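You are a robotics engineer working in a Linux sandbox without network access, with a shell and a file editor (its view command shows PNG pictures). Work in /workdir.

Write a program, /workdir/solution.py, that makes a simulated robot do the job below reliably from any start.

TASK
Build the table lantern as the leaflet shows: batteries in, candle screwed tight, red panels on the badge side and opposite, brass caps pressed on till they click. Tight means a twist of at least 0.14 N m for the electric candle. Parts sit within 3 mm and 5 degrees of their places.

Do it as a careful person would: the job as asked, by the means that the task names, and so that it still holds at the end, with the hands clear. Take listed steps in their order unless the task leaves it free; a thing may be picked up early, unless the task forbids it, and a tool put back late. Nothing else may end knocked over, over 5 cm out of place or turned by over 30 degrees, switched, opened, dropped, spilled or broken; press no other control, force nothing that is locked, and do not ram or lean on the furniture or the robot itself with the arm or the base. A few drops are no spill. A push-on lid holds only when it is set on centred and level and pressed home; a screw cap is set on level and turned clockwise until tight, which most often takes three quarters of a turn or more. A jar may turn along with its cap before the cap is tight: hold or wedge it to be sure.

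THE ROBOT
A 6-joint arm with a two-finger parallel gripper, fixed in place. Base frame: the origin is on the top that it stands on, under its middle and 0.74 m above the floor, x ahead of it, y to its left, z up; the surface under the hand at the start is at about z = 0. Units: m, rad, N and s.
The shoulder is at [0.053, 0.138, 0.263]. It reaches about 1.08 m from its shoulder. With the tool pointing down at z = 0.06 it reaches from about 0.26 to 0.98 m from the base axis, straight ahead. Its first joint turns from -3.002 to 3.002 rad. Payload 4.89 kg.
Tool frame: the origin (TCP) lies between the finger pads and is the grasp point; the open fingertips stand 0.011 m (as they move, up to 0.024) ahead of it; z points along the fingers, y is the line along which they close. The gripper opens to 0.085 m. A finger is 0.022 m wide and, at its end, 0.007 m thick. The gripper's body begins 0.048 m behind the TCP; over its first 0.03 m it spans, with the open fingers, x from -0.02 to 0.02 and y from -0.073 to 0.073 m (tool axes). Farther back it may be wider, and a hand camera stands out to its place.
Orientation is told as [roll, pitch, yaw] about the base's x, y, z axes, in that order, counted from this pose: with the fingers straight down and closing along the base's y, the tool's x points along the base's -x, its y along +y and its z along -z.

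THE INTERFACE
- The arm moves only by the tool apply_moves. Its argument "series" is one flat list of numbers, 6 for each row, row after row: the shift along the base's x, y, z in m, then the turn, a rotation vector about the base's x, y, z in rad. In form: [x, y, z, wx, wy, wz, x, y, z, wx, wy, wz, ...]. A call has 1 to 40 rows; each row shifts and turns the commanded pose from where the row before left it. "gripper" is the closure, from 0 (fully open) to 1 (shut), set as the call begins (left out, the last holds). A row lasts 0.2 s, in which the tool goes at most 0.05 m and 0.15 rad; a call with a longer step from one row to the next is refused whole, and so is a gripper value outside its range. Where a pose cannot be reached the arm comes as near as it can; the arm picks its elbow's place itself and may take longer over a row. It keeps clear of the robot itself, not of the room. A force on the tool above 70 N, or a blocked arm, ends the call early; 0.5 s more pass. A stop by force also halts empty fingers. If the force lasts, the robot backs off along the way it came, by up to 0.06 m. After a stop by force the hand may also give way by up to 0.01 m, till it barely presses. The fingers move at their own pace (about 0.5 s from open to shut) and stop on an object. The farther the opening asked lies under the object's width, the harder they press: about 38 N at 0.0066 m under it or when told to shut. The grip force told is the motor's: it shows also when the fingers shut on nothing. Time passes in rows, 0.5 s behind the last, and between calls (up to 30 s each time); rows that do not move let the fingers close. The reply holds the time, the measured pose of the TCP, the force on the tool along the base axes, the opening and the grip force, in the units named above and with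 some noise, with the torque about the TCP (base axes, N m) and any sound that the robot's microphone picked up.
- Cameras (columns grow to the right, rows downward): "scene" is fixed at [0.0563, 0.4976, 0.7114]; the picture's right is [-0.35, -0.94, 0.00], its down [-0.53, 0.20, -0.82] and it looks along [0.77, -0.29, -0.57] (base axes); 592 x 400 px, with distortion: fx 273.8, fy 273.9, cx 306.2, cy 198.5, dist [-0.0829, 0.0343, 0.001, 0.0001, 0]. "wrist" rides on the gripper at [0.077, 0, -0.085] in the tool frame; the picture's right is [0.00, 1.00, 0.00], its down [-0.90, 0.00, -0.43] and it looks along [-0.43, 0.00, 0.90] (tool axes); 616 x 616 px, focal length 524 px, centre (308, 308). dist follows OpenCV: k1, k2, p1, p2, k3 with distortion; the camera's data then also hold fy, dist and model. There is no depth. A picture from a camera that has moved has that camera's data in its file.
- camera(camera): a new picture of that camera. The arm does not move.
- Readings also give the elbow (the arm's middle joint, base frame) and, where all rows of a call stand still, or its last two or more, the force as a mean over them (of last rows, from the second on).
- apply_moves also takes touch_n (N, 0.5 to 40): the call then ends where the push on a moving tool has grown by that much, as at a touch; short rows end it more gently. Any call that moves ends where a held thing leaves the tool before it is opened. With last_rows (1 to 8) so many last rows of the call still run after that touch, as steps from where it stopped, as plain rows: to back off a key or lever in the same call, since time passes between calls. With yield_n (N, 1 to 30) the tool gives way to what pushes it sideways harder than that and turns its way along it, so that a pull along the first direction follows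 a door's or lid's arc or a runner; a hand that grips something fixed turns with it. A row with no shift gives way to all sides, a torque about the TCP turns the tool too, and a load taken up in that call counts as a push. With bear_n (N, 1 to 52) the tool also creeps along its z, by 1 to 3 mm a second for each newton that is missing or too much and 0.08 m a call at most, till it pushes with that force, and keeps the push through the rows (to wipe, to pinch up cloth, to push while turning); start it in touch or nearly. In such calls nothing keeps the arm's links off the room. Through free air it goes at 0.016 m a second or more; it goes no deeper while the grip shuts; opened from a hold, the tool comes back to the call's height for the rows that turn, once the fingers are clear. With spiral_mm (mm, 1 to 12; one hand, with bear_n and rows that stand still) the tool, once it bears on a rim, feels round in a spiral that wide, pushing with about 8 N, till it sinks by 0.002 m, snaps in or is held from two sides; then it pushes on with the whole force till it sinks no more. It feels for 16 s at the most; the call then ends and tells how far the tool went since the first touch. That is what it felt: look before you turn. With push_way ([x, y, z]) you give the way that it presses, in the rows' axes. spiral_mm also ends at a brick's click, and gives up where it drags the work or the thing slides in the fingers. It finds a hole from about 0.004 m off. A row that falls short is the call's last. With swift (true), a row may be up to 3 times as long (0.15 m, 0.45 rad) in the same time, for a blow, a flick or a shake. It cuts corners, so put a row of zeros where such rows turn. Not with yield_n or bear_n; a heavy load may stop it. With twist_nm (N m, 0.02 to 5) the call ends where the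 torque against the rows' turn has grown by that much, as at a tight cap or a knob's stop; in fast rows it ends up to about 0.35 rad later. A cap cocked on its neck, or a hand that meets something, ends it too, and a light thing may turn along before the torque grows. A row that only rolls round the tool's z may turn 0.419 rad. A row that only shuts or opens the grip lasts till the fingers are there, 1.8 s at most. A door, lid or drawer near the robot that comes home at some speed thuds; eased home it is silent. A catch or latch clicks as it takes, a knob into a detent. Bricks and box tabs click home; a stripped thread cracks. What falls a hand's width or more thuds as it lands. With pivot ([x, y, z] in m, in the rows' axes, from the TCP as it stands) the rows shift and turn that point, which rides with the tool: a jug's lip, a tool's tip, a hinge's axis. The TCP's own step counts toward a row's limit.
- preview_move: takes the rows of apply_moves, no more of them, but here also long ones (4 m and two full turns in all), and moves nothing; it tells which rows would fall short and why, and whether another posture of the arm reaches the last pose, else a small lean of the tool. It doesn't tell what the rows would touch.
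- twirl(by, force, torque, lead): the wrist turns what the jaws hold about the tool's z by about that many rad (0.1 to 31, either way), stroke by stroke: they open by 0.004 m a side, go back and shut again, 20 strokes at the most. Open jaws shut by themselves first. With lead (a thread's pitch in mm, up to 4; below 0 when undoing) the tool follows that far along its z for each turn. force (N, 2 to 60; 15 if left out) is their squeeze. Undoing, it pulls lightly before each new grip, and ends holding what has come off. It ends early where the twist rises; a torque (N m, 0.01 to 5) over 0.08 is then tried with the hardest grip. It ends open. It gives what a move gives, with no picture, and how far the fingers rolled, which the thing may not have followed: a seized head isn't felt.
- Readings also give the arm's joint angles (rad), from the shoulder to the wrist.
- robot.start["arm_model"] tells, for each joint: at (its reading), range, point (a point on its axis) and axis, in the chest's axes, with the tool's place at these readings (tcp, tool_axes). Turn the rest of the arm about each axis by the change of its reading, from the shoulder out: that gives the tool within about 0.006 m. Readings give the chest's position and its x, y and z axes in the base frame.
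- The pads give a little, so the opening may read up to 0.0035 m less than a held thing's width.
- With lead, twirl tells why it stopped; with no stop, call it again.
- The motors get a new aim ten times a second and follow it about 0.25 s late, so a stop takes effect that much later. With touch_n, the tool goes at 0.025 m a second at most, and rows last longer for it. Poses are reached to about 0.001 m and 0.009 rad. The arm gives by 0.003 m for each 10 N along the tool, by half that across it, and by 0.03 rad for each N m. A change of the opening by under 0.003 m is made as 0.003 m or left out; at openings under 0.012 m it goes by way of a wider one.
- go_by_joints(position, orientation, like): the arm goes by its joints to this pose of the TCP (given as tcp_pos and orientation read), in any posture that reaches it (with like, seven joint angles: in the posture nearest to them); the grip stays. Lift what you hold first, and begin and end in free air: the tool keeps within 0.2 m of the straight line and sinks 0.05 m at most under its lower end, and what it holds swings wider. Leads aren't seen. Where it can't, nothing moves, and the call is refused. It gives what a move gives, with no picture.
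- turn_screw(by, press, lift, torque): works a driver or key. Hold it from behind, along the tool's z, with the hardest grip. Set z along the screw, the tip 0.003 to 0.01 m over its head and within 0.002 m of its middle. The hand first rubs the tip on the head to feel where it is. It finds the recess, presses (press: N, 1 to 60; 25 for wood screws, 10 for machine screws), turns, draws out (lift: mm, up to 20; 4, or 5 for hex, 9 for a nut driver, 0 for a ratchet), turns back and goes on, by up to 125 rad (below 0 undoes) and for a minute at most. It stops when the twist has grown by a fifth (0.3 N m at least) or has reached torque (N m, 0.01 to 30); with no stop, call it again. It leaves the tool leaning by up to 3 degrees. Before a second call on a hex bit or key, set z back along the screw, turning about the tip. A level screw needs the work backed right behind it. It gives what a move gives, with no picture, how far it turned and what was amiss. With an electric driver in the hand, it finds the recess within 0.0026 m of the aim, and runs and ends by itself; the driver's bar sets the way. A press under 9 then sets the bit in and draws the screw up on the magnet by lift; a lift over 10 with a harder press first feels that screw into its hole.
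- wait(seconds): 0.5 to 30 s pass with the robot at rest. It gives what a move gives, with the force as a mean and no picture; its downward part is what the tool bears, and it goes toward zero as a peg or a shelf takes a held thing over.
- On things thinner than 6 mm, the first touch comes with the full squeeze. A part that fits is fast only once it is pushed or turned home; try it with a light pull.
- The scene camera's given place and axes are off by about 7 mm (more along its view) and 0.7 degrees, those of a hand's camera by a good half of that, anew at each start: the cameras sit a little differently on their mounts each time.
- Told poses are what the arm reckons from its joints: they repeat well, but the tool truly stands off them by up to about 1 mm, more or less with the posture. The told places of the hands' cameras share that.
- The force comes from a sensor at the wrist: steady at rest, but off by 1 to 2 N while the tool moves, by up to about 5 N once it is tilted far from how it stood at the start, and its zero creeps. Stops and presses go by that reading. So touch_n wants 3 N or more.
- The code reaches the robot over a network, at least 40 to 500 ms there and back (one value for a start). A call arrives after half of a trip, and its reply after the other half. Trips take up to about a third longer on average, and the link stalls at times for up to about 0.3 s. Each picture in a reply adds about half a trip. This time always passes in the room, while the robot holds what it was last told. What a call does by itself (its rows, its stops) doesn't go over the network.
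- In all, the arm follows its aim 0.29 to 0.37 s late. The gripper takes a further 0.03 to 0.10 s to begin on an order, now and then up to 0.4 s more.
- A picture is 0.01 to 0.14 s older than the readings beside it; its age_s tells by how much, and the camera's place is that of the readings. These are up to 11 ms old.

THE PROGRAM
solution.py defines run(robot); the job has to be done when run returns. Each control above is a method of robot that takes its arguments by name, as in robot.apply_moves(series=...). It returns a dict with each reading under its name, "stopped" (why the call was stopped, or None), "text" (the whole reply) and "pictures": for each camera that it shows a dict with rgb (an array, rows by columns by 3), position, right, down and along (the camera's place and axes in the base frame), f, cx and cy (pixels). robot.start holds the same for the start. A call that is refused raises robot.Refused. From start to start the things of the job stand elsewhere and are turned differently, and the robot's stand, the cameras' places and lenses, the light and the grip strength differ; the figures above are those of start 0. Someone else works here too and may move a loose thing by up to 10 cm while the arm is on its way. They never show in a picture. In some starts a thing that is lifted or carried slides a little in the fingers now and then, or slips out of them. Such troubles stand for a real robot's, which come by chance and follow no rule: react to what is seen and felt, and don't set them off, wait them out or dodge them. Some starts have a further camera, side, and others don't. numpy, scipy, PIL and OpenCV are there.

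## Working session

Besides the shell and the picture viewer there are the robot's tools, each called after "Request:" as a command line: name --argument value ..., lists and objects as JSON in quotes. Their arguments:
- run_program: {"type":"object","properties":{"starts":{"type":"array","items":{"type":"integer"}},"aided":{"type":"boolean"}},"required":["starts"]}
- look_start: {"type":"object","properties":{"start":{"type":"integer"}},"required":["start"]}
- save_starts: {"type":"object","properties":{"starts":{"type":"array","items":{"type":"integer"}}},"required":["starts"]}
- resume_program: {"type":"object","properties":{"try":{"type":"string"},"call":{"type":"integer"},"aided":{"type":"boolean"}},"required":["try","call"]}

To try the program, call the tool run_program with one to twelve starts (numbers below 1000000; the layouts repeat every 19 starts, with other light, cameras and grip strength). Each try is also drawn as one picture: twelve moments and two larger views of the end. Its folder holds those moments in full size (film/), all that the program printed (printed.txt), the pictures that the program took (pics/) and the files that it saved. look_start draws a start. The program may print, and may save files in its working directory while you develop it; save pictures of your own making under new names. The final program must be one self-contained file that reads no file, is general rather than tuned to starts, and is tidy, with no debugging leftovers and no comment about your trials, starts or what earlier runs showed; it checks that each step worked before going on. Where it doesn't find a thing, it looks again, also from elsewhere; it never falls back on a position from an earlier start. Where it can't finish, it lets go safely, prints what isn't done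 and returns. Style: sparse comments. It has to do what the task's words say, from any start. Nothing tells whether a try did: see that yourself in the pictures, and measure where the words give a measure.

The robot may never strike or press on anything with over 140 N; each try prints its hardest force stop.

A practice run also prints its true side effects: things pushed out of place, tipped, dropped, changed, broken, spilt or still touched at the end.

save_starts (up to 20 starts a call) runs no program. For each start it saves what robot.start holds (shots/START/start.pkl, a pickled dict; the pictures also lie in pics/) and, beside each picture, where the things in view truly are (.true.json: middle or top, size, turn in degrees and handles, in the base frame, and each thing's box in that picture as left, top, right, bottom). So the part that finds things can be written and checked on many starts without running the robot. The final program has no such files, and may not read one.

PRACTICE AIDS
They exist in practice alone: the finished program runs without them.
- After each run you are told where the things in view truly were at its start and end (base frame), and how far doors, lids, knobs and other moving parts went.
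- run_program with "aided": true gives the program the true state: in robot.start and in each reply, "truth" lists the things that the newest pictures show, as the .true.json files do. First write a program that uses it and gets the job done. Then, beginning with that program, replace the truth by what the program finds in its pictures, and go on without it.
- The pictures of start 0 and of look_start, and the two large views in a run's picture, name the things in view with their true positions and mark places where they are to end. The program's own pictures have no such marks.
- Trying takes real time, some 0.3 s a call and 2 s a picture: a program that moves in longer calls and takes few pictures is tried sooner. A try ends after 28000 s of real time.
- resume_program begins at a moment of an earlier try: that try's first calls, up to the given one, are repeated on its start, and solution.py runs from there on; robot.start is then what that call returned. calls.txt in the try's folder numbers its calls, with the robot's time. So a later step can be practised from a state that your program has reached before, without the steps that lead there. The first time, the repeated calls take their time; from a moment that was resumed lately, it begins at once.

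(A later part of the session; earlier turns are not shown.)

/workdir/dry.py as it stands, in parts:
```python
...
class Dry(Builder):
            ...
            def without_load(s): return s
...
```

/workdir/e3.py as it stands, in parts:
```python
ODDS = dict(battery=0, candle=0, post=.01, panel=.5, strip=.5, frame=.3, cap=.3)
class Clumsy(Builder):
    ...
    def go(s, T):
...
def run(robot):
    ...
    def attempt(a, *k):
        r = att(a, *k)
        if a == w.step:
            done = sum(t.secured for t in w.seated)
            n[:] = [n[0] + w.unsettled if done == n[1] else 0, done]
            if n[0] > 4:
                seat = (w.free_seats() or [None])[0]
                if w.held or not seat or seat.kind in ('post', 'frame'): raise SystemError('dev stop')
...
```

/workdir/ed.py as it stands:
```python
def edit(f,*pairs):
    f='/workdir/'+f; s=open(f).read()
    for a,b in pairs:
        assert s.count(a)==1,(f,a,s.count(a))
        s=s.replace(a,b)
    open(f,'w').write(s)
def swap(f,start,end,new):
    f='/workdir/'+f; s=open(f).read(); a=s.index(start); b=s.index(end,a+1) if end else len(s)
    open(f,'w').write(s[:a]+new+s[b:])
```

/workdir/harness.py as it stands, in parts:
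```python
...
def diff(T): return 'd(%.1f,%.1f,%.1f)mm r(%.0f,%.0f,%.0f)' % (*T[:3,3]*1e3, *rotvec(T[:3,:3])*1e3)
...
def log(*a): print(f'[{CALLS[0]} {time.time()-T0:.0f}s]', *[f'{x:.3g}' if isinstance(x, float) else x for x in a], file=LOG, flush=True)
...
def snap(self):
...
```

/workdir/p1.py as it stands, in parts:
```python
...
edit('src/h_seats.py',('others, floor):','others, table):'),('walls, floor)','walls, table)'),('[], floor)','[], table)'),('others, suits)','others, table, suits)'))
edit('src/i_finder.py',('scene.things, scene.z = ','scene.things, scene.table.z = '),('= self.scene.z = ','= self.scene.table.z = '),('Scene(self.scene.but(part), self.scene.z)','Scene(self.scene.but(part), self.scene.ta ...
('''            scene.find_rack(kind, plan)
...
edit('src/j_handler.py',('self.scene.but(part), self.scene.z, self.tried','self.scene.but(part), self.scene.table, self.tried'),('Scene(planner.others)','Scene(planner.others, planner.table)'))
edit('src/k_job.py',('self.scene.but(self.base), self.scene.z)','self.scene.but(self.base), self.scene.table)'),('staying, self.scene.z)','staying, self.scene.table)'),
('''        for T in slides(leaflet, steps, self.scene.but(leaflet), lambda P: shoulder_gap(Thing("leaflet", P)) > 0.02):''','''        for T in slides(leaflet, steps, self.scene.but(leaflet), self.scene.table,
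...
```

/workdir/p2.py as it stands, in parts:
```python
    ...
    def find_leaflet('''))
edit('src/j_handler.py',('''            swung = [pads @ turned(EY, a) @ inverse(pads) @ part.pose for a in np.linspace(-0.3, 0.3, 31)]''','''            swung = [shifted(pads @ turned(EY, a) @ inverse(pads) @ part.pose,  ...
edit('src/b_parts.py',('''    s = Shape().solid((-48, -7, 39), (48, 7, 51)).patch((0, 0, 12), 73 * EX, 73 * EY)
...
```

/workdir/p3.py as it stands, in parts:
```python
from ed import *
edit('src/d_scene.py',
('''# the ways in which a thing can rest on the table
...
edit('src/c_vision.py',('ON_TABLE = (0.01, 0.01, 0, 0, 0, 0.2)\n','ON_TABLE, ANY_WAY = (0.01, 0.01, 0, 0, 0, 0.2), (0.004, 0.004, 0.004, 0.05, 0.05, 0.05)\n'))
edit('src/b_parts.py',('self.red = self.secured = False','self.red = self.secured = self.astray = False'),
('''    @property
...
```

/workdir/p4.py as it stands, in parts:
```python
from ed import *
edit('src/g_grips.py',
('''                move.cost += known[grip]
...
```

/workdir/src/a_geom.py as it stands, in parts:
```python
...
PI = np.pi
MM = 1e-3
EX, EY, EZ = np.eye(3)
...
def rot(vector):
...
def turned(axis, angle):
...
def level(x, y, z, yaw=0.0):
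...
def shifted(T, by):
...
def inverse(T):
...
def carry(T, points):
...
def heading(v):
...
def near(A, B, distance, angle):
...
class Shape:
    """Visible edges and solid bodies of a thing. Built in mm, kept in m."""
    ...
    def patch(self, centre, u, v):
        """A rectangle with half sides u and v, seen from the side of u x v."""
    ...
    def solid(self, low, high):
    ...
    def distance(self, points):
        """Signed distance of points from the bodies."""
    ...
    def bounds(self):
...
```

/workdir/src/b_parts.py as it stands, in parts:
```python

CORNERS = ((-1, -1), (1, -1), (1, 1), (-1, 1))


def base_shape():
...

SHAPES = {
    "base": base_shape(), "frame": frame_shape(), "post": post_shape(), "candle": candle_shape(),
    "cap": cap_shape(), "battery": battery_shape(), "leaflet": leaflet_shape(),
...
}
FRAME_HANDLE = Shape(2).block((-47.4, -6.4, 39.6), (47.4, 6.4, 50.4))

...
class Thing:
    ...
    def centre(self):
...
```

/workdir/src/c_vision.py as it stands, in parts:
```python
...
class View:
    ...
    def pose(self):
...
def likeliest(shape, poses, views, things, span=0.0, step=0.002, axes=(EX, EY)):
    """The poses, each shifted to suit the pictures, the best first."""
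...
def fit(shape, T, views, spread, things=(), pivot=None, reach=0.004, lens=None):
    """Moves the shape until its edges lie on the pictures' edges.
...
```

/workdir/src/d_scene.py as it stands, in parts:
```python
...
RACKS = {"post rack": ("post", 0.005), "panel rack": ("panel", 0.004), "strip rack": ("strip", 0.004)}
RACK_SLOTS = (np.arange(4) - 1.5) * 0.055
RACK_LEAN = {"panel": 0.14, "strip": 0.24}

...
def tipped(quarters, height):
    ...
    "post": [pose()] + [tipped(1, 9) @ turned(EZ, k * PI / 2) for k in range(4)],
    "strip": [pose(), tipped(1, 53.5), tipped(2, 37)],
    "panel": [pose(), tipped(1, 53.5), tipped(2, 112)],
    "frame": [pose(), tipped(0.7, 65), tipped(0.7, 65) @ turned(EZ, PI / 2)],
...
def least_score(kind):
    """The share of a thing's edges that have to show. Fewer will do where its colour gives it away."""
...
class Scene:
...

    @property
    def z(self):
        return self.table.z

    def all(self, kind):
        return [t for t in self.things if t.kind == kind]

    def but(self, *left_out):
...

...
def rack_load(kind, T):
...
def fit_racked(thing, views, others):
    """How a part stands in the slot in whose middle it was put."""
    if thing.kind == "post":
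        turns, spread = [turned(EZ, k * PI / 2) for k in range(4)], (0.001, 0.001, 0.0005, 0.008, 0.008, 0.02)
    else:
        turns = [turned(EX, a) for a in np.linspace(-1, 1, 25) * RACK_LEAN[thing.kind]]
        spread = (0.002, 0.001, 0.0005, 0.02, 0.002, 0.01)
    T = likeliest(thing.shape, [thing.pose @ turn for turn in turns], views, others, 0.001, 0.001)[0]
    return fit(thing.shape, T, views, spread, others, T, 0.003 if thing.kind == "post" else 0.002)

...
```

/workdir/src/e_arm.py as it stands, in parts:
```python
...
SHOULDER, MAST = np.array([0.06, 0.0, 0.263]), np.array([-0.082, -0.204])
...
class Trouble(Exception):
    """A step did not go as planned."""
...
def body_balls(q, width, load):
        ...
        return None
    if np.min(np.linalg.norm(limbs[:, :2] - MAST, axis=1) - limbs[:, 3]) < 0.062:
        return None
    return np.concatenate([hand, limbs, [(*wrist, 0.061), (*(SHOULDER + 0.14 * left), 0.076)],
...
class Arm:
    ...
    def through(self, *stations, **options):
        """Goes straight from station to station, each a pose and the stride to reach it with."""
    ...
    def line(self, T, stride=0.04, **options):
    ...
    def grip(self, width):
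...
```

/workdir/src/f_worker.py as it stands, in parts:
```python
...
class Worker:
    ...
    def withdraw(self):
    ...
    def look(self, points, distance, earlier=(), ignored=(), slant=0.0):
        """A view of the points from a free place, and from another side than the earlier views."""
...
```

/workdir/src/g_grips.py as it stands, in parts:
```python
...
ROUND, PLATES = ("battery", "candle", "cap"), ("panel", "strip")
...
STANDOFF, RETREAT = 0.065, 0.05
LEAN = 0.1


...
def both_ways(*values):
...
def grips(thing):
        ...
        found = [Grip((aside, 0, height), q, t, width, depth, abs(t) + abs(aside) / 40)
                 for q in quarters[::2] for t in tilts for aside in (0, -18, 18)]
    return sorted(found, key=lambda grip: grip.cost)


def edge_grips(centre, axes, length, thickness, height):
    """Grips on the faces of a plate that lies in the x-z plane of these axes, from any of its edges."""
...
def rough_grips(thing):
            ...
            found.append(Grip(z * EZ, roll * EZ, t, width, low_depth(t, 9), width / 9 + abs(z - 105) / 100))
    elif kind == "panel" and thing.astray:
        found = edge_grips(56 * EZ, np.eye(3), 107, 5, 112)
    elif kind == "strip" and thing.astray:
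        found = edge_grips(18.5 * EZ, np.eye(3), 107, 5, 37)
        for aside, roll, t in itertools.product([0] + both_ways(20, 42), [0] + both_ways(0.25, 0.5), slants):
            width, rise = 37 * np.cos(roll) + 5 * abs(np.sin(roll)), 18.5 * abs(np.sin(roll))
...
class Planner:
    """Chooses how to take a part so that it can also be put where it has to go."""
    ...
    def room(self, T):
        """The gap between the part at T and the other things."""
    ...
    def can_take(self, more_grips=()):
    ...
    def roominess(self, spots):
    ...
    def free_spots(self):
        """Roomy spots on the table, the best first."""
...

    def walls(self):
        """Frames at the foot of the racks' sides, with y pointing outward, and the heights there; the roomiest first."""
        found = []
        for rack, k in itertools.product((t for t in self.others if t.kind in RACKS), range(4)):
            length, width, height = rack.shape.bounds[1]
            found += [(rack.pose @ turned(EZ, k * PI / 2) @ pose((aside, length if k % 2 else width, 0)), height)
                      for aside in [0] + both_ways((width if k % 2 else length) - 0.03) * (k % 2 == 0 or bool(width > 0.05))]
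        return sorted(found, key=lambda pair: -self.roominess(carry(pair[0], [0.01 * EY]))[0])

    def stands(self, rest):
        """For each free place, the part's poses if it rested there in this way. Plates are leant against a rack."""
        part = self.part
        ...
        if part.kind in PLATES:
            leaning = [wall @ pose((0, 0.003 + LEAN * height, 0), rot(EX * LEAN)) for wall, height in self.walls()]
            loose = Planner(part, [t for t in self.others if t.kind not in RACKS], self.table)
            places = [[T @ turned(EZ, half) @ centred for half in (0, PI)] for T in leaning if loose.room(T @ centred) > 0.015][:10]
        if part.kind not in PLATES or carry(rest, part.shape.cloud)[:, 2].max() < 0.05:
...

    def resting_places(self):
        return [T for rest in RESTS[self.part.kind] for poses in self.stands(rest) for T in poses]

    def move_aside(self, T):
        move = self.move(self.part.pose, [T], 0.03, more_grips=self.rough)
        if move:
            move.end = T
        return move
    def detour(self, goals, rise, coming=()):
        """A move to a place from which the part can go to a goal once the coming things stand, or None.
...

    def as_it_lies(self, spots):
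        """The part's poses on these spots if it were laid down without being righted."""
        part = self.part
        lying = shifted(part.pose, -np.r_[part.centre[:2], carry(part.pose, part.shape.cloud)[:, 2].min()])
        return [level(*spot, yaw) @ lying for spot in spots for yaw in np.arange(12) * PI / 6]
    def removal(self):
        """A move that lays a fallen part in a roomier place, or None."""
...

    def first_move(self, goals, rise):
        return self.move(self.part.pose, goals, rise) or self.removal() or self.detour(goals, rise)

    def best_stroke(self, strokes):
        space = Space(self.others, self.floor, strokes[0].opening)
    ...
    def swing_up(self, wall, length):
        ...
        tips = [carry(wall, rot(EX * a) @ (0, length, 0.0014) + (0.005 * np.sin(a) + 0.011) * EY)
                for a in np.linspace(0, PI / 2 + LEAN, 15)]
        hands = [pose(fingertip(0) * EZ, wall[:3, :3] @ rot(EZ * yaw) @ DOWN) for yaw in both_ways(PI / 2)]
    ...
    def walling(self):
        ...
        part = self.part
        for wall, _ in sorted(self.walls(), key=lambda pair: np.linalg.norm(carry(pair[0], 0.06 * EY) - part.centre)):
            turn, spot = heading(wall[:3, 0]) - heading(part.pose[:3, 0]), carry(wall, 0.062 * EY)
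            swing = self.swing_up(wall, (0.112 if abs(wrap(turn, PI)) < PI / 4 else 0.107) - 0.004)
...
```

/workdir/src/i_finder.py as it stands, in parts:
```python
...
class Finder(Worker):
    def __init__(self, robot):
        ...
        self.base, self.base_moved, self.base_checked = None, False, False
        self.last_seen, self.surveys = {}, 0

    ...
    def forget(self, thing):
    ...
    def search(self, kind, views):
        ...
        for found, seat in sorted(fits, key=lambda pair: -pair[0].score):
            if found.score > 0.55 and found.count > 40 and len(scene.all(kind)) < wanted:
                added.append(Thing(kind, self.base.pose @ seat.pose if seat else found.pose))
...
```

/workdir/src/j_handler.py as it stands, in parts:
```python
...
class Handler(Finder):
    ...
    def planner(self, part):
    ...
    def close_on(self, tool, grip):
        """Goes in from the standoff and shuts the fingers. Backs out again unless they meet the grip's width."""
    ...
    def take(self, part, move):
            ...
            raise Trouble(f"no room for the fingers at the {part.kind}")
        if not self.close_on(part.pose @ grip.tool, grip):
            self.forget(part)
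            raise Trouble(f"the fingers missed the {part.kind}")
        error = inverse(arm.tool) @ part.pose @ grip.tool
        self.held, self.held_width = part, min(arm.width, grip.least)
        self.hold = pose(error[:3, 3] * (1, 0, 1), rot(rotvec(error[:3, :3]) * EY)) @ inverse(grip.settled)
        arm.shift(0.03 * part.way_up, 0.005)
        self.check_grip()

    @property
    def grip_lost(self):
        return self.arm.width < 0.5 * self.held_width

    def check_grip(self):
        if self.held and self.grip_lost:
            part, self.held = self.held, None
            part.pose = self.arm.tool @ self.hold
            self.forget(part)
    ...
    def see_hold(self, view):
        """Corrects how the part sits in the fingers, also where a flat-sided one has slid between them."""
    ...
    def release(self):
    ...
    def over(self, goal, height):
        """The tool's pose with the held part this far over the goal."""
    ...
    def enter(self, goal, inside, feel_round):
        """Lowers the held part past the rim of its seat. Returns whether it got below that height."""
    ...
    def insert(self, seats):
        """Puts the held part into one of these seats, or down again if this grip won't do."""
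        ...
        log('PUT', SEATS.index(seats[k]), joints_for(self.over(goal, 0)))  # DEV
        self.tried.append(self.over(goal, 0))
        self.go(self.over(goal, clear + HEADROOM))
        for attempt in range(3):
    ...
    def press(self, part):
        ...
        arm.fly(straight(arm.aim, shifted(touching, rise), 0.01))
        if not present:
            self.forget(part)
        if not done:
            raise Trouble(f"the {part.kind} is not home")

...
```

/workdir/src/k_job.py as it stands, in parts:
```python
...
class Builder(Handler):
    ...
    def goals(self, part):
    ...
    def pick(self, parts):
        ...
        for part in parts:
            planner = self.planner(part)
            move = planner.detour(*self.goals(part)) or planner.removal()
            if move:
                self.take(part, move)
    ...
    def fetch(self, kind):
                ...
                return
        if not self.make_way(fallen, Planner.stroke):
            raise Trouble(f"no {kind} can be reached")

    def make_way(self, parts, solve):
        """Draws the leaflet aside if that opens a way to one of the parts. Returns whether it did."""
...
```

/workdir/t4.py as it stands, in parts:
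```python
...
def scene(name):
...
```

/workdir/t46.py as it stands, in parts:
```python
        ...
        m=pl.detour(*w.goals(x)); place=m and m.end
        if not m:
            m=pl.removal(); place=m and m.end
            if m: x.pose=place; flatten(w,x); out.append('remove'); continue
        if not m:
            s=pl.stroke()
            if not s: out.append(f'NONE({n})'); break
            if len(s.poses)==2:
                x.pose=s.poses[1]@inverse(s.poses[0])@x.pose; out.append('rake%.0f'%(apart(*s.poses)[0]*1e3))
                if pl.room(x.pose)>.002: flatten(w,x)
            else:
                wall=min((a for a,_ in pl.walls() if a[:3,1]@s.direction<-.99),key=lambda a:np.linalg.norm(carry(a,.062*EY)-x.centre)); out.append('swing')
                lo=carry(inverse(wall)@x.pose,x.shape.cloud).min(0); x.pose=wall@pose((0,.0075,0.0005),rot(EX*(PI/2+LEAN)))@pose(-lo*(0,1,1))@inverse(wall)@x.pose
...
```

```bash
cd /workdir && python3 - <<'E'
import sys; sys.path.insert(0,'/workdir')
from ed import *
edit('src/b_parts.py',("CORNERS = ((-1, -1), (1, -1), (1, 1), (-1, 1))\n","CORNERS = ((-1, -1), (1, -1), (1, 1), (-1, 1))\nRACK_SLOTS = (np.arange(4) - 1.5) * 0.055\n"),
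("SHAPES = {\n",'''def rack_top_shape():
    s = Shape(3).patch((0, 0, 0), 105 * EX, 64 * EY).solid((-105, -64, -14), (105, 64, 0))
    for x in RACK_SLOTS / MM:
        s.patch((x, 0, 0), 3 * EX, 54.5 * EY)
    return s


SHAPES = {
'''),("FRAME_HANDLE = ","RACK_TOP = rack_top_shape()\nFRAME_HANDLE = "))
edit('src/d_scene.py',("RACK_SLOTS = (np.arange(4) - 1.5) * 0.055\n",""),
('"panel": [pose(), tipped(1, 53.5), tipped(2, 112)]','"panel": [pose(), tipped(2, 112)]'),
("""        turns = [turned(EX, a) for a in np.linspace(-1, 1, 25) * RACK_LEAN[thing.kind]]
""","""        foot = level(*thing.centre[:2], thing.bottom, heading(thing.pose[:3, 1]) - PI / 2)
        turns = [turned(EX, a) for a in np.linspace(-1, 1, 25) * RACK_LEAN[thing.kind]]
"""),("        turns, spread = [turned(EZ, k * PI / 2) for k in range(4)], (0.001, 0.001, 0.0005, 0.008, 0.008, 0.02)\n",
"        foot, turns = thing.pose, [turned(EZ, k * PI / 2) for k in range(4)]\n        spread = (0.001, 0.001, 0.0005, 0.008, 0.008, 0.02)\n"),
("""    T = likeliest(thing.shape, [thing.pose @ turn for turn in turns], views, others, 0.001, 0.001)[0]
    return fit(thing.shape, T, views, spread, others, T, 0.003""","""    rest = inverse(foot) @ thing.pose
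    T = likeliest(thing.shape, [foot @ turn @ rest for turn in turns], views, others, 0.001, 0.001)[0]
    return fit(thing.shape, T, views, spread, others, T @ inverse(rest), 0.003"""))
edit('src/b_parts.py',('''    @property
    def upright(self):''','''    @property
    def bottom(self):
        return carry(self.pose, self.shape.cloud)[:, 2].min()

    @property
    def upright(self):'''))
edit('src/e_arm.py',("""    if np.min(np.linalg.norm(limbs[:, :2] - MAST, axis=1) - limbs[:, 3]) < 0.062:
""","""    if np.min(np.linalg.norm(limbs[:, :2] - MAST, axis=1) - limbs[:, 3]) < 0.062 or cdist([wrist], limbs[:3, :3]).min() < 0.168:
"""))
edit('src/g_grips.py',
("""            leaning = [wall @ pose((0, 0.003 + LEAN * height, 0), rot(EX * LEAN)) for wall, height in self.walls()]
""","""            slots = [t.pose for rack in self.others if rack.kind in RACKS for t in rack_load(rack.kind, rack.pose) if t.kind in PLATES]
"""),("for T in leaning if loose.room(T @ centred) > 0.015][:10]","for T in slots if loose.room(T @ centred) > 0.015]"),
("Plates are leant against a rack.","Plates go into the racks' slots."),
("-np.r_[part.centre[:2], carry(part.pose, part.shape.cloud)[:, 2].min()]","-np.r_[part.centre[:2], part.bottom]"),
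('''"""Frames at the foot of the racks' sides, with y pointing outward, and the heights there; the roomiest first."""''','''"""Frames at the foot of the racks' sides, with y pointing outward, the nearest first."""'''),
("length, width, height = rack","length, width, _ = rack"),
("[(rack.pose @ turned(EZ, k * PI / 2) @ pose((aside, length if k % 2 else width, 0)), height)","[rack.pose @ turned(EZ, k * PI / 2) @ pose((aside, length if k % 2 else width, 0))"),
("key=lambda pair: -self.roominess(carry(pair[0], [0.01 * EY]))[0])","key=lambda wall: np.linalg.norm(carry(wall, 0.06 * EY) - self.part.centre))"),
("        for wall, _ in sorted(self.walls(), key=lambda pair: np.linalg.norm(carry(pair[0], 0.06 * EY) - part.centre)):\n","        for wall in self.walls():\n"),
("""                 for q in quarters[::2] for t in tilts for aside in (0, -18, 18)]
""","""                 for q in quarters[::2] for t in tilts for aside in (0, -18, 18)]
    if kind in PLATES and thing.astray:
        size = np.ptp(thing.shape.bounds, axis=0) / MM
        found += edge_grips(size / 2 * EZ, np.eye(3), *size)
"""),
("""    elif kind == "panel" and thing.astray:
        found = edge_grips(56 * EZ, np.eye(3), 107, 5, 112)
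""",""),("        found = edge_grips(18.5 * EZ, np.eye(3), 107, 5, 37)\n",""))
edit('src/j_handler.py',
("""        if not self.close_on(part.pose @ grip.tool, grip):
            self.forget(part)
            raise Trouble(f"the fingers missed the {part.kind}")
        error""","""        by_thin_edges = part.kind == "strip" and grip.least > 0.03
        if not self.close_on(shifted(part.pose @ grip.tool, -0.002 * by_thin_edges * EZ), grip):
            self.forget(part)
            raise Trouble(f"the fingers missed the {part.kind}")
        error"""),
("""        self.check_grip()
        self.see_hold(self.snap().without_load())
        arm.through((self.over(goal, 0.005), 0.005), (self.over(goal, -0.008), 0.001), touch_n=4)
        log('  down', diff(inverse(goal) @ arm.tool @ self.hold), arm.force)  # DEV
        part.pose = goal
        self.release()
        if part.kind not in ROUND:
            self.withdraw()
            self.forget(part)
""","""        foot = np.r_[Thing(part.kind, goal).centre[:2], self.scene.z + 0.005]
        for rack in self.scene.things:
            if rack.kind in RACKS and rack.shape.distance(carry(inverse(rack.pose), [foot]))[0] < 0:
                self.put_in_slot(rack, goal)
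                return
        self.check_grip()
        self.see_hold(self.snap().without_load())
        arm.through((self.over(goal, 0.005), 0.005), (self.over(goal, -0.008), 0.001), touch_n=4)
        log('  down', diff(inverse(goal) @ arm.tool @ self.hold), arm.force)  # DEV
        part.pose = goal
        self.release()
        if part.kind not in ROUND:
            self.withdraw()
            self.forget(part)

    def put_in_slot(self, rack, goal):
        \"\"\"Stands the held plate in a slot of a rack, and sees how it leans there.\"\"\"
        part, top = self.held, rack.pose @ pose(rack.shape.bounds[1][2] * EZ)
        for attempt in range(3):
            self.arm.line(self.over(goal, 0.022), 0.005, touch_n=6)
            self.check_grip()
            view = self.snap()
            self.see_hold(view.without_load())
            seen = fit(RACK_TOP, top, [view], (0.002, 0.002, 0.0002, 0, 0, 0.01), self.scene.but(rack), reach=0.003)
            log('  rack', diff(inverse(top) @ seen.pose), seen.score, seen.count)  # DEV
            aim = seen.pose @ inverse(top) @ goal if seen.support > 1.5 else goal
            if self.enter(aim, 0.006, attempt > 0):
                break
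        part.pose = goal
        self.release()
        views = [self.snap()]
        with contextlib.suppress(Blocked):
            views.append(self.look(carry(goal, part.shape.cloud), 0.25, views, [part]))
        found = fit_racked(part, views, self.scene.but(part))
        log('  racked', diff(inverse(goal) @ found.pose), found.score, found.count)  # DEV
        if found.score > least_score(part.kind):
            part.pose = found.pose
        else:
            self.forget(part)
"""),
("""        if not present:
            self.forget(part)
""","""        if not present:
            self.felt_empty.append(part.seat)
            self.forget(part)
"""),
("        self.held, self.held_width = part, min(arm.width, grip.least)\n","        self.held, self.held_width, self.felt_empty = part, min(arm.width, grip.least), []\n"))
edit('src/i_finder.py',("self.last_seen, self.surveys = {}, 0","self.last_seen, self.felt_empty, self.surveys = {}, [], 0"),
("if found.score > 0.55 and found.count > 40 and len","if found.score > 0.55 and found.count > 40 and seat not in self.felt_empty and len"))
edit('src/k_job.py',("""        if not self.make_way(fallen, Planner.stroke):
""","""        if not self.make_way(fallen, Planner.stroke):
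            for part in parts:
                part.astray = kind not in ROUND
"""))
edit('t46.py',("for a,_ in pl.walls()","for a in pl.walls()"))
E
(timeout 570 python3 t46.py strip > o1.txt 2>&1 & timeout 570 python3 t46.py panel > o2.txt 2>&1; wait); cat o1.txt o2.txt | cut -c1-150
```

```text
Traceback (most recent call last):
  File "/workdir/t46.py", line 20, in <module>
    w.scene.things=w.scene.but(*w.scene.all('leaflet')) if not w.planner(x).can_take(w.planner(x).rough) else w.scene.things
                                                               ~~~~~~~~~^^^
  File "/workdir/src/j_handler.py", line 11, in planner
    return Planner(part, self.scene.but(part), self.scene.table, self.tried)
  File "/workdir/src/g_grips.py", line 152, in __init__
    self.grips, self.rough = grips(part), rough_grips(part)
                             ~~~~~^^^^^^
  File "/workdir/src/g_grips.py", line 65, in grips
    found += edge_grips(size / 2 * EZ, np.eye(3), *size)
             ~~~~~~~~~~^^^^^^^^^^^^^^^^^^^^^^^^^^^^^^^^^
  File "/workdir/src/g_grips.py", line 75, in edge_grips
    for aside in [0] + both_ways(20, 38) * (along > 100):
                       ~~~~~~~~~~~~~~~~~~^~~~~~~~~~~~~~~
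TypeError: can't multiply sequence by non-int of type 'numpy.bool'
Traceback (most recent call last):
  File "/workdir/t46.py", line 20, in <module>
    w.scene.things=w.scene.but(*w.scene.all('leaflet')) if not w.planner(x).can_take(w.planner(x).rough) else w.scene.things
                                                               ~~~~~~~~~^^^
  File "/workdir/src/j_handler.py", line 11, in planner
    return Planner(part, self.scene.but(part), self.scene.table, self.tried)
  File "/workdir/src/g_grips.py", line 152, in __init__
    self.grips, self.rough = grips(part), rough_grips(part)
                             ~~~~~^^^^^^
  File "/workdir/src/g_grips.py", line 65, in grips
    found += edge_grips(size / 2 * EZ, np.eye(3), *size)
             ~~~~~~~~~~^^^^^^^^^^^^^^^^^^^^^^^^^^^^^^^^^
  File "/workdir/src/g_grips.py", line 75, in edge_grips
    for aside in [0] + both_ways(20, 38) * (along > 100):
                       ~~~~~~~~~~~~~~~~~~^~~~~~~~~~~~~~~
TypeError: can't multiply sequence by non-int of type 'numpy.bool'
```

```bash
cd /workdir && python3 - <<'E'
import sys; sys.path.insert(0,'/workdir')
from ed import *
edit('src/g_grips.py',("for aside in [0] + both_ways(20, 38) * (along > 100):","for aside in [0] + both_ways(20, 38) if along > 100 else [0]:"))
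edit('t46.py',("            if not s: out","            if not s and w.scene.all('leaflet'): w.scene.things=w.scene.but(*w.scene.all('leaflet')); out.append('-leaflet'); continue\n            if not s: out"))
E
(timeout 570 python3 t46.py strip > o1.txt 2>&1 & timeout 570 python3 t46.py panel > o2.txt 2>&1; wait); cat o1.txt o2.txt | cut -c1-150
```

```text
1 1 t73 strip [ 821 -534   36] 1 remove n54 w37>up0 n12 w5>up1 SEAT [650 170  38] 90 65 59s
1 6 101 strip [ 731 -531   42] 26 remove n63 w37>up0 n10 w5>up1 SEAT [670 110  39] 90 56 48s
1 16 106 strip [ 761 -298   50] 29 remove n56 w37>up0 n12 w5>up1 SEAT [650 170  38] 90 54 38s
1 17 106 strip [ 767 -232   36] 36 n50 w35>up0 n9 w5>up1 SEAT [650 170  38] 90 61 11s
0 22 108 strip [ 760 -614   39] 14 remove NONE(64) [ 690 -110   22] 0 29 39s
1 23 108 strip [ 703 -494   36] 3 remove -leaflet NONE(65) [ 690 -110   22] 0 29 133s
1 32 111 strip [ 755 -454   43] 25 SEAT [ 755 -454   43] 25 14 0s
1 33 111 strip [ 771 -470   36] 20 remove n57 w37>up0 SEAT [ 630 -553   78] 90 5 55s
1 2 032 panel [715 -49  34] 12 rake45 rake51 swing n73 w5>up1 SEAT [ 579 -663   80] 90 2 5s
0 3 101 panel [ 715 -480   57] 33 rake245 rake74 swing SEAT [ 566 -556   74] 84 1 2s
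0 4 101 panel [ 753 -818   25] 1 NONE(0) [ 753 -818   25] 1 26 1s
1 4 101 panel [ 630 -553   80] 84 SEAT [ 630 -553   80] 84 1 0s
1 8 103 panel [ 679 -296   89] 30 SEAT [ 679 -296   89] 30 -1 1s
0 9 103 panel [ 637 -726   33] 10 rake230 rake99 swing remove rake53 swing n44 w5>up1 SEAT [ 629 -663   79] 90 3 5s
0 10 103 panel [ 768 -368   45] 20 rake47 NONE(0) [ 810 -390   22] 0 12 2s
1 10 103 panel [ 684 -301   78] 1 SEAT [ 684 -301   78] 1 0 1s
1 13 106 panel [ 631 -501   80] 84 SEAT [ 631 -501   80] 84 0 0s
0 14 106 panel [ 726 -439   37] 11 rake89 NONE(0) [ 810 -410   37] 11 1 4s
1 19 108 panel [ 645 -372   85] 32 SEAT [ 645 -372   85] 32 -1 1s
1 20 108 panel [ 696 -431   60] 39 remove rake48 swing SEAT [ 560 -140   76] 84 0 4s
0 21 108 panel [ 684 -564   60] 17 rake256 rake35 swing remove rake54 swing n31 w5>up1 SEAT [ 581 -663   80] 90 2 5s
1 21 108 panel [ 706 -431   59] 39 remove rake48 swing SEAT [ 560 -140   76] 84 0 4s
0 29 111 panel [ 905 -436   24] 1 NONE(0) [ 905 -436   24] 1 1 4s
1 30 111 panel [ 703 -381  115] 89 SEAT [ 703 -381  115] 89 -2 0s
```

```bash
cd /workdir && python3 - <<'E'
import sys; sys.path.insert(0,'/workdir')
from ed import *
edit('src/d_scene.py',
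('"panel": [pose(), tipped(2, 112)]','"panel": [pose()]'),('"strip": [pose(), tipped(1, 53.5), tipped(2, 37)]','"strip": [pose()]'),
("""        foot = level(*thing.centre[:2], thing.bottom, heading(thing.pose[:3, 1]) - PI / 2)
""",""),("        foot, turns = thing.pose, [turned(EZ, k * PI / 2) for k in range(4)]\n        spread = (0.001, 0.001, 0.0005, 0.008, 0.008, 0.02)\n",
"        turns, spread = [turned(EZ, k * PI / 2) for k in range(4)], (0.001, 0.001, 0.0005, 0.008, 0.008, 0.02)\n"),
("""    rest = inverse(foot) @ thing.pose
    T = likeliest(thing.shape, [foot @ turn @ rest for turn in turns], views, others, 0.001, 0.001)[0]
    return fit(thing.shape, T, views, spread, others, T @ inverse(rest), 0.003""","""    T = likeliest(thing.shape, [thing.pose @ turn for turn in turns], views, others, 0.001, 0.001)[0]
    return fit(thing.shape, T, views, spread, others, T, 0.003"""))
edit('src/b_parts.py',('''    @property
    def bottom(self):
        return carry(self.pose, self.shape.cloud)[:, 2].min()

''',''))
edit('src/g_grips.py',("part.bottom]","carry(part.pose, part.shape.cloud)[:, 2].min()]"),("LEAN = 0.1\n",""),("PI / 2 + LEAN, 15","PI / 2 + 0.1, 15"),
("or self.removal() or self.detour(goals, rise)","or self.detour(goals, rise) or self.shelving(goals, rise) or self.removal()"))
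swap('src/g_grips.py','    def walls(self):','    def resting_places(','''    def walls(self, kinds=RACKS):
        """Frames at the foot of the racks' sides, with y pointing outward, the nearest first."""
        found = []
        for rack, k in itertools.product((t for t in self.others if t.kind in kinds), range(4)):
            along, out = np.roll(rack.shape.bounds[1][:2], k)
            found += [rack.pose @ turned(EZ, k * PI / 2) @ pose((aside, out, 0)) for aside in {0, *both_ways(max(along - 0.03, 0))}]
        return sorted(found, key=lambda wall: np.linalg.norm(carry(wall, 0.06 * EY) - self.part.centre))

    def stands(self, rest):
        """For each free place, the part's poses if it rested there in this way. Panels need a rack's slot."""
        part = self.part
        centred = shifted(rest, -carry(rest, np.mean(part.shape.bounds, axis=0)) * (1, 1, 0))
        loose = Planner(part, [t for t in self.others if t.kind not in RACKS], self.table)
        slots = [t.pose for rack in self.others if rack.kind in RACKS for t in rack_load(rack.kind, rack.pose) if t.kind in PLATES]
        return ([[T] for T in slots if part.kind in PLATES and loose.room(T) > 0.015]
                + [[level(*spot, yaw) @ centred for yaw in np.arange(12) * PI / 6] for spot in self.free_spots() if part.kind != "panel"])

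''')
edit('src/g_grips.py',('''    def as_it_lies(self''','''    def shelving(self, goals, rise):
        """A move that leaves a plate flat on the post rack with its top edge jutting out, or None.

        A panel, held by its faces, is leant on the rack and tips onto it.
        """
        part, known, size = self.part, {}, np.ptp(self.part.shape.bounds, axis=0)
        if part.kind not in PLATES or not part.astray or not self.can_take(self.rough):
            return None
        for k, wall in itertools.product((2, 1, 3), self.walls(["post rack"])):
            centred = turned(EY, k * PI / 2) @ pose(-size / 2 * EZ)
            flat = wall @ pose((0, -0.006, 0.0285), rot(EX * PI / 2)) @ centred
            leaning = wall @ pose((0, 0.01, 0.001), rot(EX * 0.25)) @ pose(size[0 if k % 2 else 2] / 2 * EZ) @ centred
            end = flat if part.kind == "strip" else leaning
            move = min(self.room(flat), self.room(end)) > -0.001 and self.move_aside(end)
            if move and self.move(flat, goals, rise, known):
                return move
        return None

    def as_it_lies(self'''))
edit('src/k_job.py',("""            planner = self.planner(part)
            move = planner.detour(*self.goals(part)) or planner.removal()
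""","""            move = self.planner(part).handier(*self.goals(part))
"""))
swap('src/g_grips.py','    def first_move(self','    def best_stroke(','''    def handier(self, goals, rise):
        return self.detour(goals, rise) or self.shelving(goals, rise) or self.removal()

    def first_move(self, goals, rise):
        return self.move(self.part.pose, goals, rise) or self.handier(goals, rise)

''')
edit('t46.py',("        if not m:\n            m=pl.removal()","""        if not m:
            m=pl.shelving(*w.goals(x))
            if m:
                x.pose=m.end; out.append('shelve')
                if x.kind=='strip': continue
                out.append('SEAT'); break
        if not m:
            m=pl.removal()"""))
E
(timeout 570 python3 t46.py strip > o1.txt 2>&1 & timeout 570 python3 t46.py panel > o2.txt 2>&1; wait); cat o1.txt o2.txt | cut -c1-150
```

```text
1 1 t73 strip [ 821 -534   36] 1 shelve SEAT [ 590 -164   48] 0 0 7s
1 6 101 strip [ 731 -531   42] 26 shelve SEAT [ 604 -190   49] 0 0 7s
1 16 106 strip [ 761 -298   50] 29 shelve SEAT [ 604 -139   48] 0 0 5s
1 17 106 strip [ 767 -232   36] 36 shelve SEAT [604  11  48] 0 0 8s
0 22 108 strip [ 760 -614   39] 14 shelve SEAT [ 555 -140   48] 0 0 5s
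1 23 108 strip [ 703 -494   36] 3 shelve SEAT [ 555 -140   48] 0 0 10s
1 32 111 strip [ 755 -454   43] 25 SEAT [ 755 -454   43] 25 14 0s
1 33 111 strip [ 771 -470   36] 20 shelve SEAT [ 590 -164   49] 0 0 5s
1 2 032 panel [715 -49  34] 12 shelve SEAT [556  10  73] 76 1 3s
Traceback (most recent call last):
  File "/workdir/t46.py", line 45, in <module>
    lo=carry(inverse(wall)@x.pose,x.shape.cloud).min(0); x.pose=wall@pose((0,.0075,0.0005),rot(EX*(PI/2+LEAN)))@pose(-lo*(0,1,1))@inverse(wall)@x.pose
                                                                                                        ^^^^
NameError: name 'LEAN' is not defined. Did you mean: 'CLEAR'?
```

```bash
cd /workdir && python3 - <<'E'
import sys; sys.path.insert(0,'/workdir')
from ed import *
edit('src/g_grips.py',("""        move = self.move(self.part.pose, [T], 0.03, more_grips=self.rough)
        if move:
""","""        if sum(near(T, P, 0.005, 4) for P in self.tried) > 1:
            return None
        move = self.move(self.part.pose, [T], 0.03, more_grips=self.rough)
        if move:
"""),("    def move_aside(self, T):\n",'    def move_aside(self, T):\n        """The best move to this place, or None, also if the part was put there twice in vain."""\n'))
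edit('src/j_handler.py',("""        self.tried.append(self.over(goal, 0))
        self.go(self.over(goal, 0.03))""","""        self.tried += [goal, self.over(goal, 0)]
        self.go(self.over(goal, 0.03))"""))
edit('t46.py',("PI/2+LEAN","PI/2+.1"))
E
timeout 570 python3 t46.py panel | cut -c1-150; python3 build.py e3.py
```

```text
1 2 032 panel [715 -49  34] 12 shelve SEAT [556  10  73] 76 1 3s
0 3 101 panel [ 715 -480   57] 33 rake245 rake74 swing SEAT [ 566 -556   74] 84 1 2s
0 4 101 panel [ 753 -818   25] 1 NONE(0) [ 753 -818   25] 1 26 1s
1 4 101 panel [ 630 -553   80] 84 SEAT [ 630 -553   80] 84 1 0s
1 8 103 panel [ 679 -296   89] 30 SEAT [ 679 -296   89] 30 -1 1s
0 9 103 panel [ 637 -726   33] 10 rake230 rake99 swing shelve SEAT [ 605 -139   75] 76 1 5s
0 10 103 panel [ 768 -368   45] 20 rake47 NONE(0) [ 810 -390   22] 0 12 2s
1 10 103 panel [ 684 -301   78] 1 SEAT [ 684 -301   78] 1 0 1s
1 13 106 panel [ 631 -501   80] 84 SEAT [ 631 -501   80] 84 0 0s
0 14 106 panel [ 726 -439   37] 11 shelve SEAT [ 574 -139   73] 76 1 3s
1 19 108 panel [ 645 -372   85] 32 SEAT [ 645 -372   85] 32 -1 1s
1 20 108 panel [ 696 -431   60] 39 shelve SEAT [ 524 -140   72] 76 1 4s
0 21 108 panel [ 684 -564   60] 17 rake256 rake35 swing shelve SEAT [557 -65  75] 76 1 5s
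1 21 108 panel [ 706 -431   59] 39 shelve SEAT [ 524 -140   72] 76 1 4s
0 29 111 panel [ 905 -436   24] 1 NONE(0) [ 905 -436   24] 1 1 5s
1 30 111 panel [ 703 -381  115] 89 SEAT [ 703 -381  115] 89 -2 0s
```

```bash
cd /workdir && python3 - <<'E'
import sys; sys.path.insert(0,'/workdir')
from ed import *
edit('e3.py',("            if n[0] > 4:","            if n[0] > 4 and not w.held:"),("panel=.5, strip=.5","panel=.3, strip=.4"))
E
python3 build.py e3.py
```

```text
(no output)
```

Request:
run_program --starts '[132,133,134,135,136]' --aided true

```text
start 132: the program ran to its end; ended at 1743 s after 661 calls; force stops 0; side effects: an candle on the floor; an panel0 on the floor; an lattice1 on the floor; picture: runs/044_start132/film.png
truly, at the start (base frame, m): lantern base middle [0.678, -0.339, 0.048], turned 89.0 degrees; lantern battery middle [0.533, -0.09, 0.045], turned 171.0 degrees; lantern battery middle [0.784, -0.379, 0.045], turned -147.0 degrees; grooved post middle [0.59, -0.148, 0.122], turned 90.0 degrees; grooved post middle [0.59, -0.092, 0.122], turned 180.0 degrees; grooved post middle [0.59, -0.038, 0.122], turned 90.0 degrees; grooved post middle [0.59, 0.017, 0.122], turned 0.0 degrees; red paper panel middle [0.63, -0.665, 0.08], turned 180.0 degrees; lattice strip middle [0.795, -0.662, 0.043], turned 180.0 degrees; blue paper panel middle [0.63, -0.61, 0.08], turned -180.0 degrees; lattice strip middle [0.795, -0.607, 0.043], turned 180.0 degrees; red paper panel middle [0.63, -0.555, 0.08], turned 180.0 degrees; lattice strip middle [0.795, -0.552, 0.043], turned 180.0 degrees; blue paper panel middle [0.63, -0.495, 0.08], turned -180.0 degrees; lattice strip middle [0.795, -0.497, 0.043], turned 180.0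 degrees; lantern top frame middle [0.711, 0.058, 0.045], turned 103.0 degrees
truly, at the end (base frame, m): lantern base middle [0.678, -0.339, 0.048], turned 89.0 degrees; lantern battery middle [0.533, -0.09, 0.045], turned 171.0 degrees; lantern battery middle [0.784, -0.379, 0.045], turned -147.0 degrees; grooved post middle [0.735, -0.398, 0.131], turned 89.0 degrees; grooved post middle [0.737, -0.282, 0.131], turned 179.0 degrees; grooved post middle [0.619, -0.396, 0.131], turned -1.0 degrees; grooved post middle [0.621, -0.28, 0.131], turned -91.0 degrees; red paper panel middle [-0.506, -0.726, -0.717], turned -171.0 degrees; lattice strip middle [0.62, -0.339, 0.186], turned -91.0 degrees; blue paper panel middle [0.678, -0.397, 0.111], turned -1.0 degrees; lattice strip middle [1.245, -0.416, -0.701], turned -179.0 degrees; red paper panel middle [0.62, -0.338, 0.111], turned -91.0 degrees; lattice strip middle [0.677, -0.397, 0.186], turned -1.0 degrees; blue paper panel middle [0.679, -0.281, 0.111], turned 179.0 degrees; lattice strip middle [0.679, -0.281, 0.186], turned 179.0 degrees; lantern top frame middle [0.678, -0.34, 0.23], turned 89.0 degrees
setback: dropped
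setback: the panel slipped out of the fingers
setback: a panel is not to be found
setback: a panel is not to be found
setback: a panel is not to be found
setback: a panel is not to be found
setback: the panel is not where it was
setback: dropped
setback: the strip slipped out of the fingers
setback: a strip is not to be found
setback: a strip is not to be found
setback: a strip is not to be found
setback: a strip is not to be found
setback: dropped
setback: the cap slipped out of the fingers
setback: dropped
setback: the cap slipped out of the fingers
setback: dropped
setback: the cap slipped out of the fingers
not done: 2 x battery not fitted, 1 x candle not fitted, 1 x panel not fitted, 1 x strip not fitted

start 133: the program ran to its end; ended at 1521 s after 564 calls; force stops 0; side effects: none; picture: runs/044_start133/film.png
truly, at the start (base frame, m): lantern base middle [0.537, 0.071, 0.028], turned 45.0 degrees; lantern battery middle [0.58, -0.055, 0.025], turned 46.0 degrees; lantern battery middle [0.49, 0.206, 0.025], turned -169.0 degrees; grooved post middle [0.596, 0.256, 0.102], turned 45.0 degrees; grooved post middle [0.635, 0.295, 0.102], turned 135.0 degrees; grooved post middle [0.674, 0.334, 0.102], turned 45.0 degrees; grooved post middle [0.712, 0.373, 0.102], turned -45.0 degrees; red paper panel middle [0.258, -0.138, 0.06], turned 135.0 degrees; lattice strip middle [0.377, -0.253, 0.023], turned 135.0 degrees; blue paper panel middle [0.297, -0.099, 0.06], turned 135.0 degrees; lattice strip middle [0.415, -0.214, 0.023], turned 135.0 degrees; red paper panel middle [0.336, -0.06, 0.06], turned 135.0 degrees; lattice strip middle [0.454, -0.175, 0.023], turned 135.0 degrees; blue paper panel middle [0.378, -0.018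, 0.06], turned 135.0 degrees; lattice strip middle [0.493, -0.136, 0.023], turned 135.0 degrees; lantern top frame middle [0.852, 0.232, 0.025], turned -147.0 degrees
truly, at the end (base frame, m): lantern base middle [0.496, 0.033, 0.028], turned 46.0 degrees; lantern battery middle [0.58, -0.055, 0.025], turned 46.0 degrees; lantern battery middle [0.49, 0.206, 0.025], turned -169.0 degrees; grooved post middle [0.497, -0.049, 0.111], turned 45.0 degrees; grooved post middle [0.414, 0.033, 0.111], turned -43.0 degrees; grooved post middle [0.495, 0.115, 0.111], turned -134.0 degrees; grooved post middle [0.578, 0.034, 0.111], turned 136.0 degrees; red paper panel middle [0.756, 0.419, 0.017], turned 45.0 degrees; lattice strip middle [0.379, -0.252, 0.022], turned 135.0 degrees; blue paper panel middle [0.456, -0.008, 0.091], turned 135.0 degrees; lattice strip middle [0.418, -0.213, 0.022], turned 135.0 degrees; red paper panel middle [0.537, -0.007, 0.091], turned 46.0 degrees; lattice strip middle [0.454, -0.175, 0.023], turned 135.0 degrees; blue paper panel middle [0.537, 0.074, 0.091], turned 136.0 degrees; lattice strip middle [0.493, -0.136, 0.023], turned 135.0 degrees; lantern top frame middle [0.852, 0.232, 0.025], turned -147.0 degrees
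setback: the lantern does not show where it was
setback: dropped
setback: the panel slipped out of the fingers
setback: the panel slipped out of the fingers
not done: 2 x battery not fitted, 1 x candle not fitted, 1 x panel not fitted, 4 x strip not fitted, 1 x frame not fitted, 4 x cap not fitted

start 134: the program ran to its end; ended at 1783 s after 676 calls; force stops 0; side effects: an panel1 on the floor; an lattice1 on the floor; picture: runs/044_start134/film.png
truly, at the start (base frame, m): lantern base middle [0.68, -0.32, 0.048], turned 90.0 degrees; lantern battery middle [0.893, 0.029, 0.045], turned -117.0 degrees; lantern battery middle [0.862, -0.25, 0.045], turned 68.0 degrees; grooved post middle [0.59, -0.148, 0.122], turned 90.0 degrees; grooved post middle [0.59, -0.092, 0.122], turned 180.0 degrees; grooved post middle [0.59, -0.038, 0.122], turned 90.0 degrees; grooved post middle [0.59, 0.017, 0.122], turned 0.0 degrees; red paper panel middle [0.63, -0.665, 0.08], turned -180.0 degrees; lattice strip middle [0.795, -0.663, 0.043], turned -180.0 degrees; blue paper panel middle [0.63, -0.61, 0.08], turned -180.0 degrees; lattice strip middle [0.795, -0.608, 0.043], turned -180.0 degrees; red paper panel middle [0.63, -0.555, 0.08], turned -180.0 degrees; lattice strip middle [0.795, -0.553, 0.043], turned -180.0 degrees; blue paper panel middle [0.63, -0.495, 0.08], turned -180.0 degrees; lattice strip middle [0.795, -0.498, 0.043], turned -180.0 degrees; lantern top frame middle [0.754, 0.057, 0.045], turned 38.0 degrees
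truly, at the end (base frame, m): lantern base middle [0.68, -0.32, 0.048], turned 90.0 degrees; lantern battery middle [0.893, 0.029, 0.045], turned -117.0 degrees; lantern battery middle [0.862, -0.25, 0.045], turned 68.0 degrees; grooved post middle [0.738, -0.378, 0.131], turned 90.0 degrees; grooved post middle [0.738, -0.262, 0.131], turned 180.0 degrees; grooved post middle [0.622, -0.378, 0.131], turned 0.0 degrees; grooved post middle [0.622, -0.262, 0.131], turned -90.0 degrees; red paper panel middle [0.738, -0.32, 0.111], turned 90.0 degrees; lattice strip middle [0.622, -0.32, 0.186], turned -90.0 degrees; blue paper panel middle [1.054, -0.5, -0.717], turned 17.0 degrees; lattice strip middle [0.722, -0.294, -0.717], turned 11.0 degrees; red paper panel middle [0.622, -0.32, 0.111], turned -90.0 degrees; lattice strip middle [0.738, -0.32, 0.186], turned 90.0 degrees; blue paper panel middle [0.68, -0.378, 0.111], turned 0.0 degrees; lattice strip middle [0.68, -0.378, 0.186], turned 0.0 degrees; lantern top frame middle [0.68, -0.32, 0.23], turned 90.0 degrees
setback: dropped
setback: the panel slipped out of the fingers
setback: a panel is not to be found
setback: a panel is not to be found
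setback: a panel is not to be found
setback: a panel is not to be found
setback: dropped
setback: the strip slipped out of the fingers
setback: a strip is not to be found
setback: a strip is not to be found
setback: a strip is not to be found
setback: a strip is not to be found
setback: dropped
setback: the frame slipped out of the fingers
setback: dropped
setback: the cap slipped out of the fingers
setback: dropped
setback: the cap slipped out of the fingers
not done: 2 x battery not fitted, 1 x candle not fitted, 1 x panel not fitted, 1 x strip not fitted

start 135: the program ran to its end; ended at 1906 s after 712 calls; force stops 0; side effects: none; picture: runs/044_start135/film.png
truly, at the start (base frame, m): lantern base middle [0.694, -0.346, 0.048], turned -115.0 degrees; lantern battery middle [0.67, -0.207, 0.045], turned 152.0 degrees; lantern battery middle [0.805, -0.176, 0.045], turned -50.0 degrees; grooved post middle [0.59, -0.148, 0.122], turned 90.0 degrees; grooved post middle [0.59, -0.092, 0.122], turned 180.0 degrees; grooved post middle [0.59, -0.038, 0.122], turned 90.0 degrees; grooved post middle [0.59, 0.017, 0.122], turned 0.0 degrees; red paper panel middle [0.63, -0.665, 0.08], turned 180.0 degrees; lattice strip middle [0.795, -0.662, 0.043], turned 180.0 degrees; blue paper panel middle [0.63, -0.61, 0.08], turned -180.0 degrees; lattice strip middle [0.795, -0.607, 0.043], turned 180.0 degrees; red paper panel middle [0.63, -0.555, 0.08], turned 180.0 degrees; lattice strip middle [0.795, -0.552, 0.043], turned 180.0 degrees; blue paper panel middle [0.63, -0.495, 0.08], turned -180.0 degrees; lattice strip middle [0.795, -0.497, 0.043], turned 180.0 degrees; lantern top frame middle [0.811, 0.104, 0.045], turned 74.0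 degrees
truly, at the end (base frame, m): lantern base middle [0.694, -0.346, 0.048], turned -115.0 degrees; lantern battery middle [0.67, -0.207, 0.045], turned 152.0 degrees; lantern battery middle [0.805, -0.176, 0.045], turned -50.0 degrees; grooved post middle [0.723, -0.423, 0.131], turned 65.0 degrees; grooved post middle [0.771, -0.318, 0.131], turned 156.0 degrees; grooved post middle [0.618, -0.375, 0.131], turned -25.0 degrees; grooved post middle [0.666, -0.269, 0.131], turned -115.0 degrees; red paper panel middle [0.623, -0.741, 0.023], turned 180.0 degrees; lattice strip middle [0.719, -0.293, 0.186], turned 156.0 degrees; blue paper panel middle [0.67, -0.399, 0.111], turned -25.0 degrees; lattice strip middle [0.747, -0.371, 0.186], turned -115.0 degrees; red paper panel middle [0.747, -0.37, 0.111], turned 65.0 degrees; lattice strip middle [0.671, -0.399, 0.186], turned 155.0 degrees; blue paper panel middle [0.719, -0.293, 0.111], turned -24.0 degrees; lattice strip middle [0.791, -0.417, 0.023], turned -138.0 degrees; lantern top frame middle [0.694, -0.347, 0.23], turned 65.0 degrees
setback: dropped
setback: the panel slipped out of the fingers
setback: dropped
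setback: the panel slipped out of the fingers
setback: the panel does not go into its seat
setback: no panel can be reached
setback: no panel can be reached
setback: no panel can be reached
setback: no panel can be reached
setback: no panel can be reached
setback: dropped
setback: the strip slipped out of the fingers
setback: dropped
setback: the strip slipped out of the fingers
setback: the strip is not where it was
setback: dropped
setback: the strip slipped out of the fingers
setback: dropped
setback: the strip slipped out of the fingers
setback: dropped
setback: the cap slipped out of the fingers
setback: the cap slipped out of the fingers
setback: dropped
setback: the cap slipped out of the fingers
setback: stopped in row 8: the held thing left the tool; the commanded pose is now the measured one
setback: the cap slipped out of the fingers
setback: the fingers missed the cap
setback: dropped
setback: the cap slipped out of the fingers
setback: the cap is not where it was
setback: the cap has shifted
not done: 2 x battery not fitted, 1 x candle not fitted, 1 x panel not fitted, 1 x strip not fitted

start 136: the program ran to its end; ended at 1355 s after 575 calls; force stops 0; side effects: an panel1 on the floor; picture: runs/044_start136/film.png
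truly, at the start (base frame, m): lantern base middle [0.66, -0.329, 0.048], turned 171.0 degrees; lantern battery middle [0.545, -0.209, 0.045], turned 152.0 degrees; lantern battery middle [0.847, -0.224, 0.045], turned -47.0 degrees; grooved post middle [0.59, -0.148, 0.122], turned 90.0 degrees; grooved post middle [0.59, -0.092, 0.122], turned 180.0 degrees; grooved post middle [0.59, -0.038, 0.122], turned 90.0 degrees; grooved post middle [0.59, 0.017, 0.122], turned 0.0 degrees; red paper panel middle [0.63, -0.665, 0.08], turned 180.0 degrees; lattice strip middle [0.795, -0.663, 0.043], turned 180.0 degrees; blue paper panel middle [0.63, -0.61, 0.08], turned -180.0 degrees; lattice strip middle [0.795, -0.608, 0.043], turned 180.0 degrees; red paper panel middle [0.63, -0.555, 0.08], turned 180.0 degrees; lattice strip middle [0.795, -0.553, 0.043], turned 180.0 degrees; blue paper panel middle [0.63, -0.495, 0.08], turned -180.0 degrees; lattice strip middle [0.795, -0.498, 0.043], turned 180.0 degrees; lantern top frame middle [0.764, -0.026, 0.045], turned 97.0 degrees
truly, at the end (base frame, m): lantern base middle [0.66, -0.329, 0.048], turned 171.0 degrees; lantern battery middle [0.545, -0.209, 0.045], turned 152.0 degrees; lantern battery middle [0.847, -0.224, 0.045], turned -47.0 degrees; grooved post middle [0.708, -0.395, 0.131], turned 81.0 degrees; grooved post middle [0.727, -0.281, 0.131], turned 171.0 degrees; grooved post middle [0.593, -0.377, 0.131], turned -9.0 degrees; grooved post middle [0.612, -0.263, 0.131], turned -98.0 degrees; red paper panel middle [0.651, -0.387, 0.111], turned -9.0 degrees; lattice strip middle [0.795, -0.663, 0.043], turned 180.0 degrees; blue paper panel middle [1.708, 0.129, -0.717], turned -101.0 degrees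; lattice strip middle [0.718, -0.338, 0.186], turned 81.0 degrees; red paper panel middle [0.669, -0.271, 0.111], turned 171.0 degrees; lattice strip middle [0.651, -0.386, 0.186], turned -9.0 degrees; blue paper panel middle [0.718, -0.338, 0.111], turned 81.0 degrees; lattice strip middle [0.669, -0.271, 0.186], turned 171.0 degrees; lantern top frame middle [0.66, -0.329, 0.23], turned 171.0 degrees
setback: dropped
setback: the panel slipped out of the fingers
setback: a panel is not to be found
setback: a panel is not to be found
setback: a panel is not to be found
setback: a panel is not to be found
setback: dropped
setback: the frame slipped out of the fingers
setback: the fingers missed the cap
setback: dropped
setback: the cap slipped out of the fingers
setback: stopped in row 12: the held thing left the tool; the commanded pose is now the measured one
setback: the cap slipped out of the fingers
setback: stopped in row 22: the held thing left the tool; the commanded pose is now the measured one
setback: the cap slipped out of the fingers
not done: 2 x battery not fitted, 1 x candle not fitted, 1 x panel not fitted, 1 x strip not fitted
```

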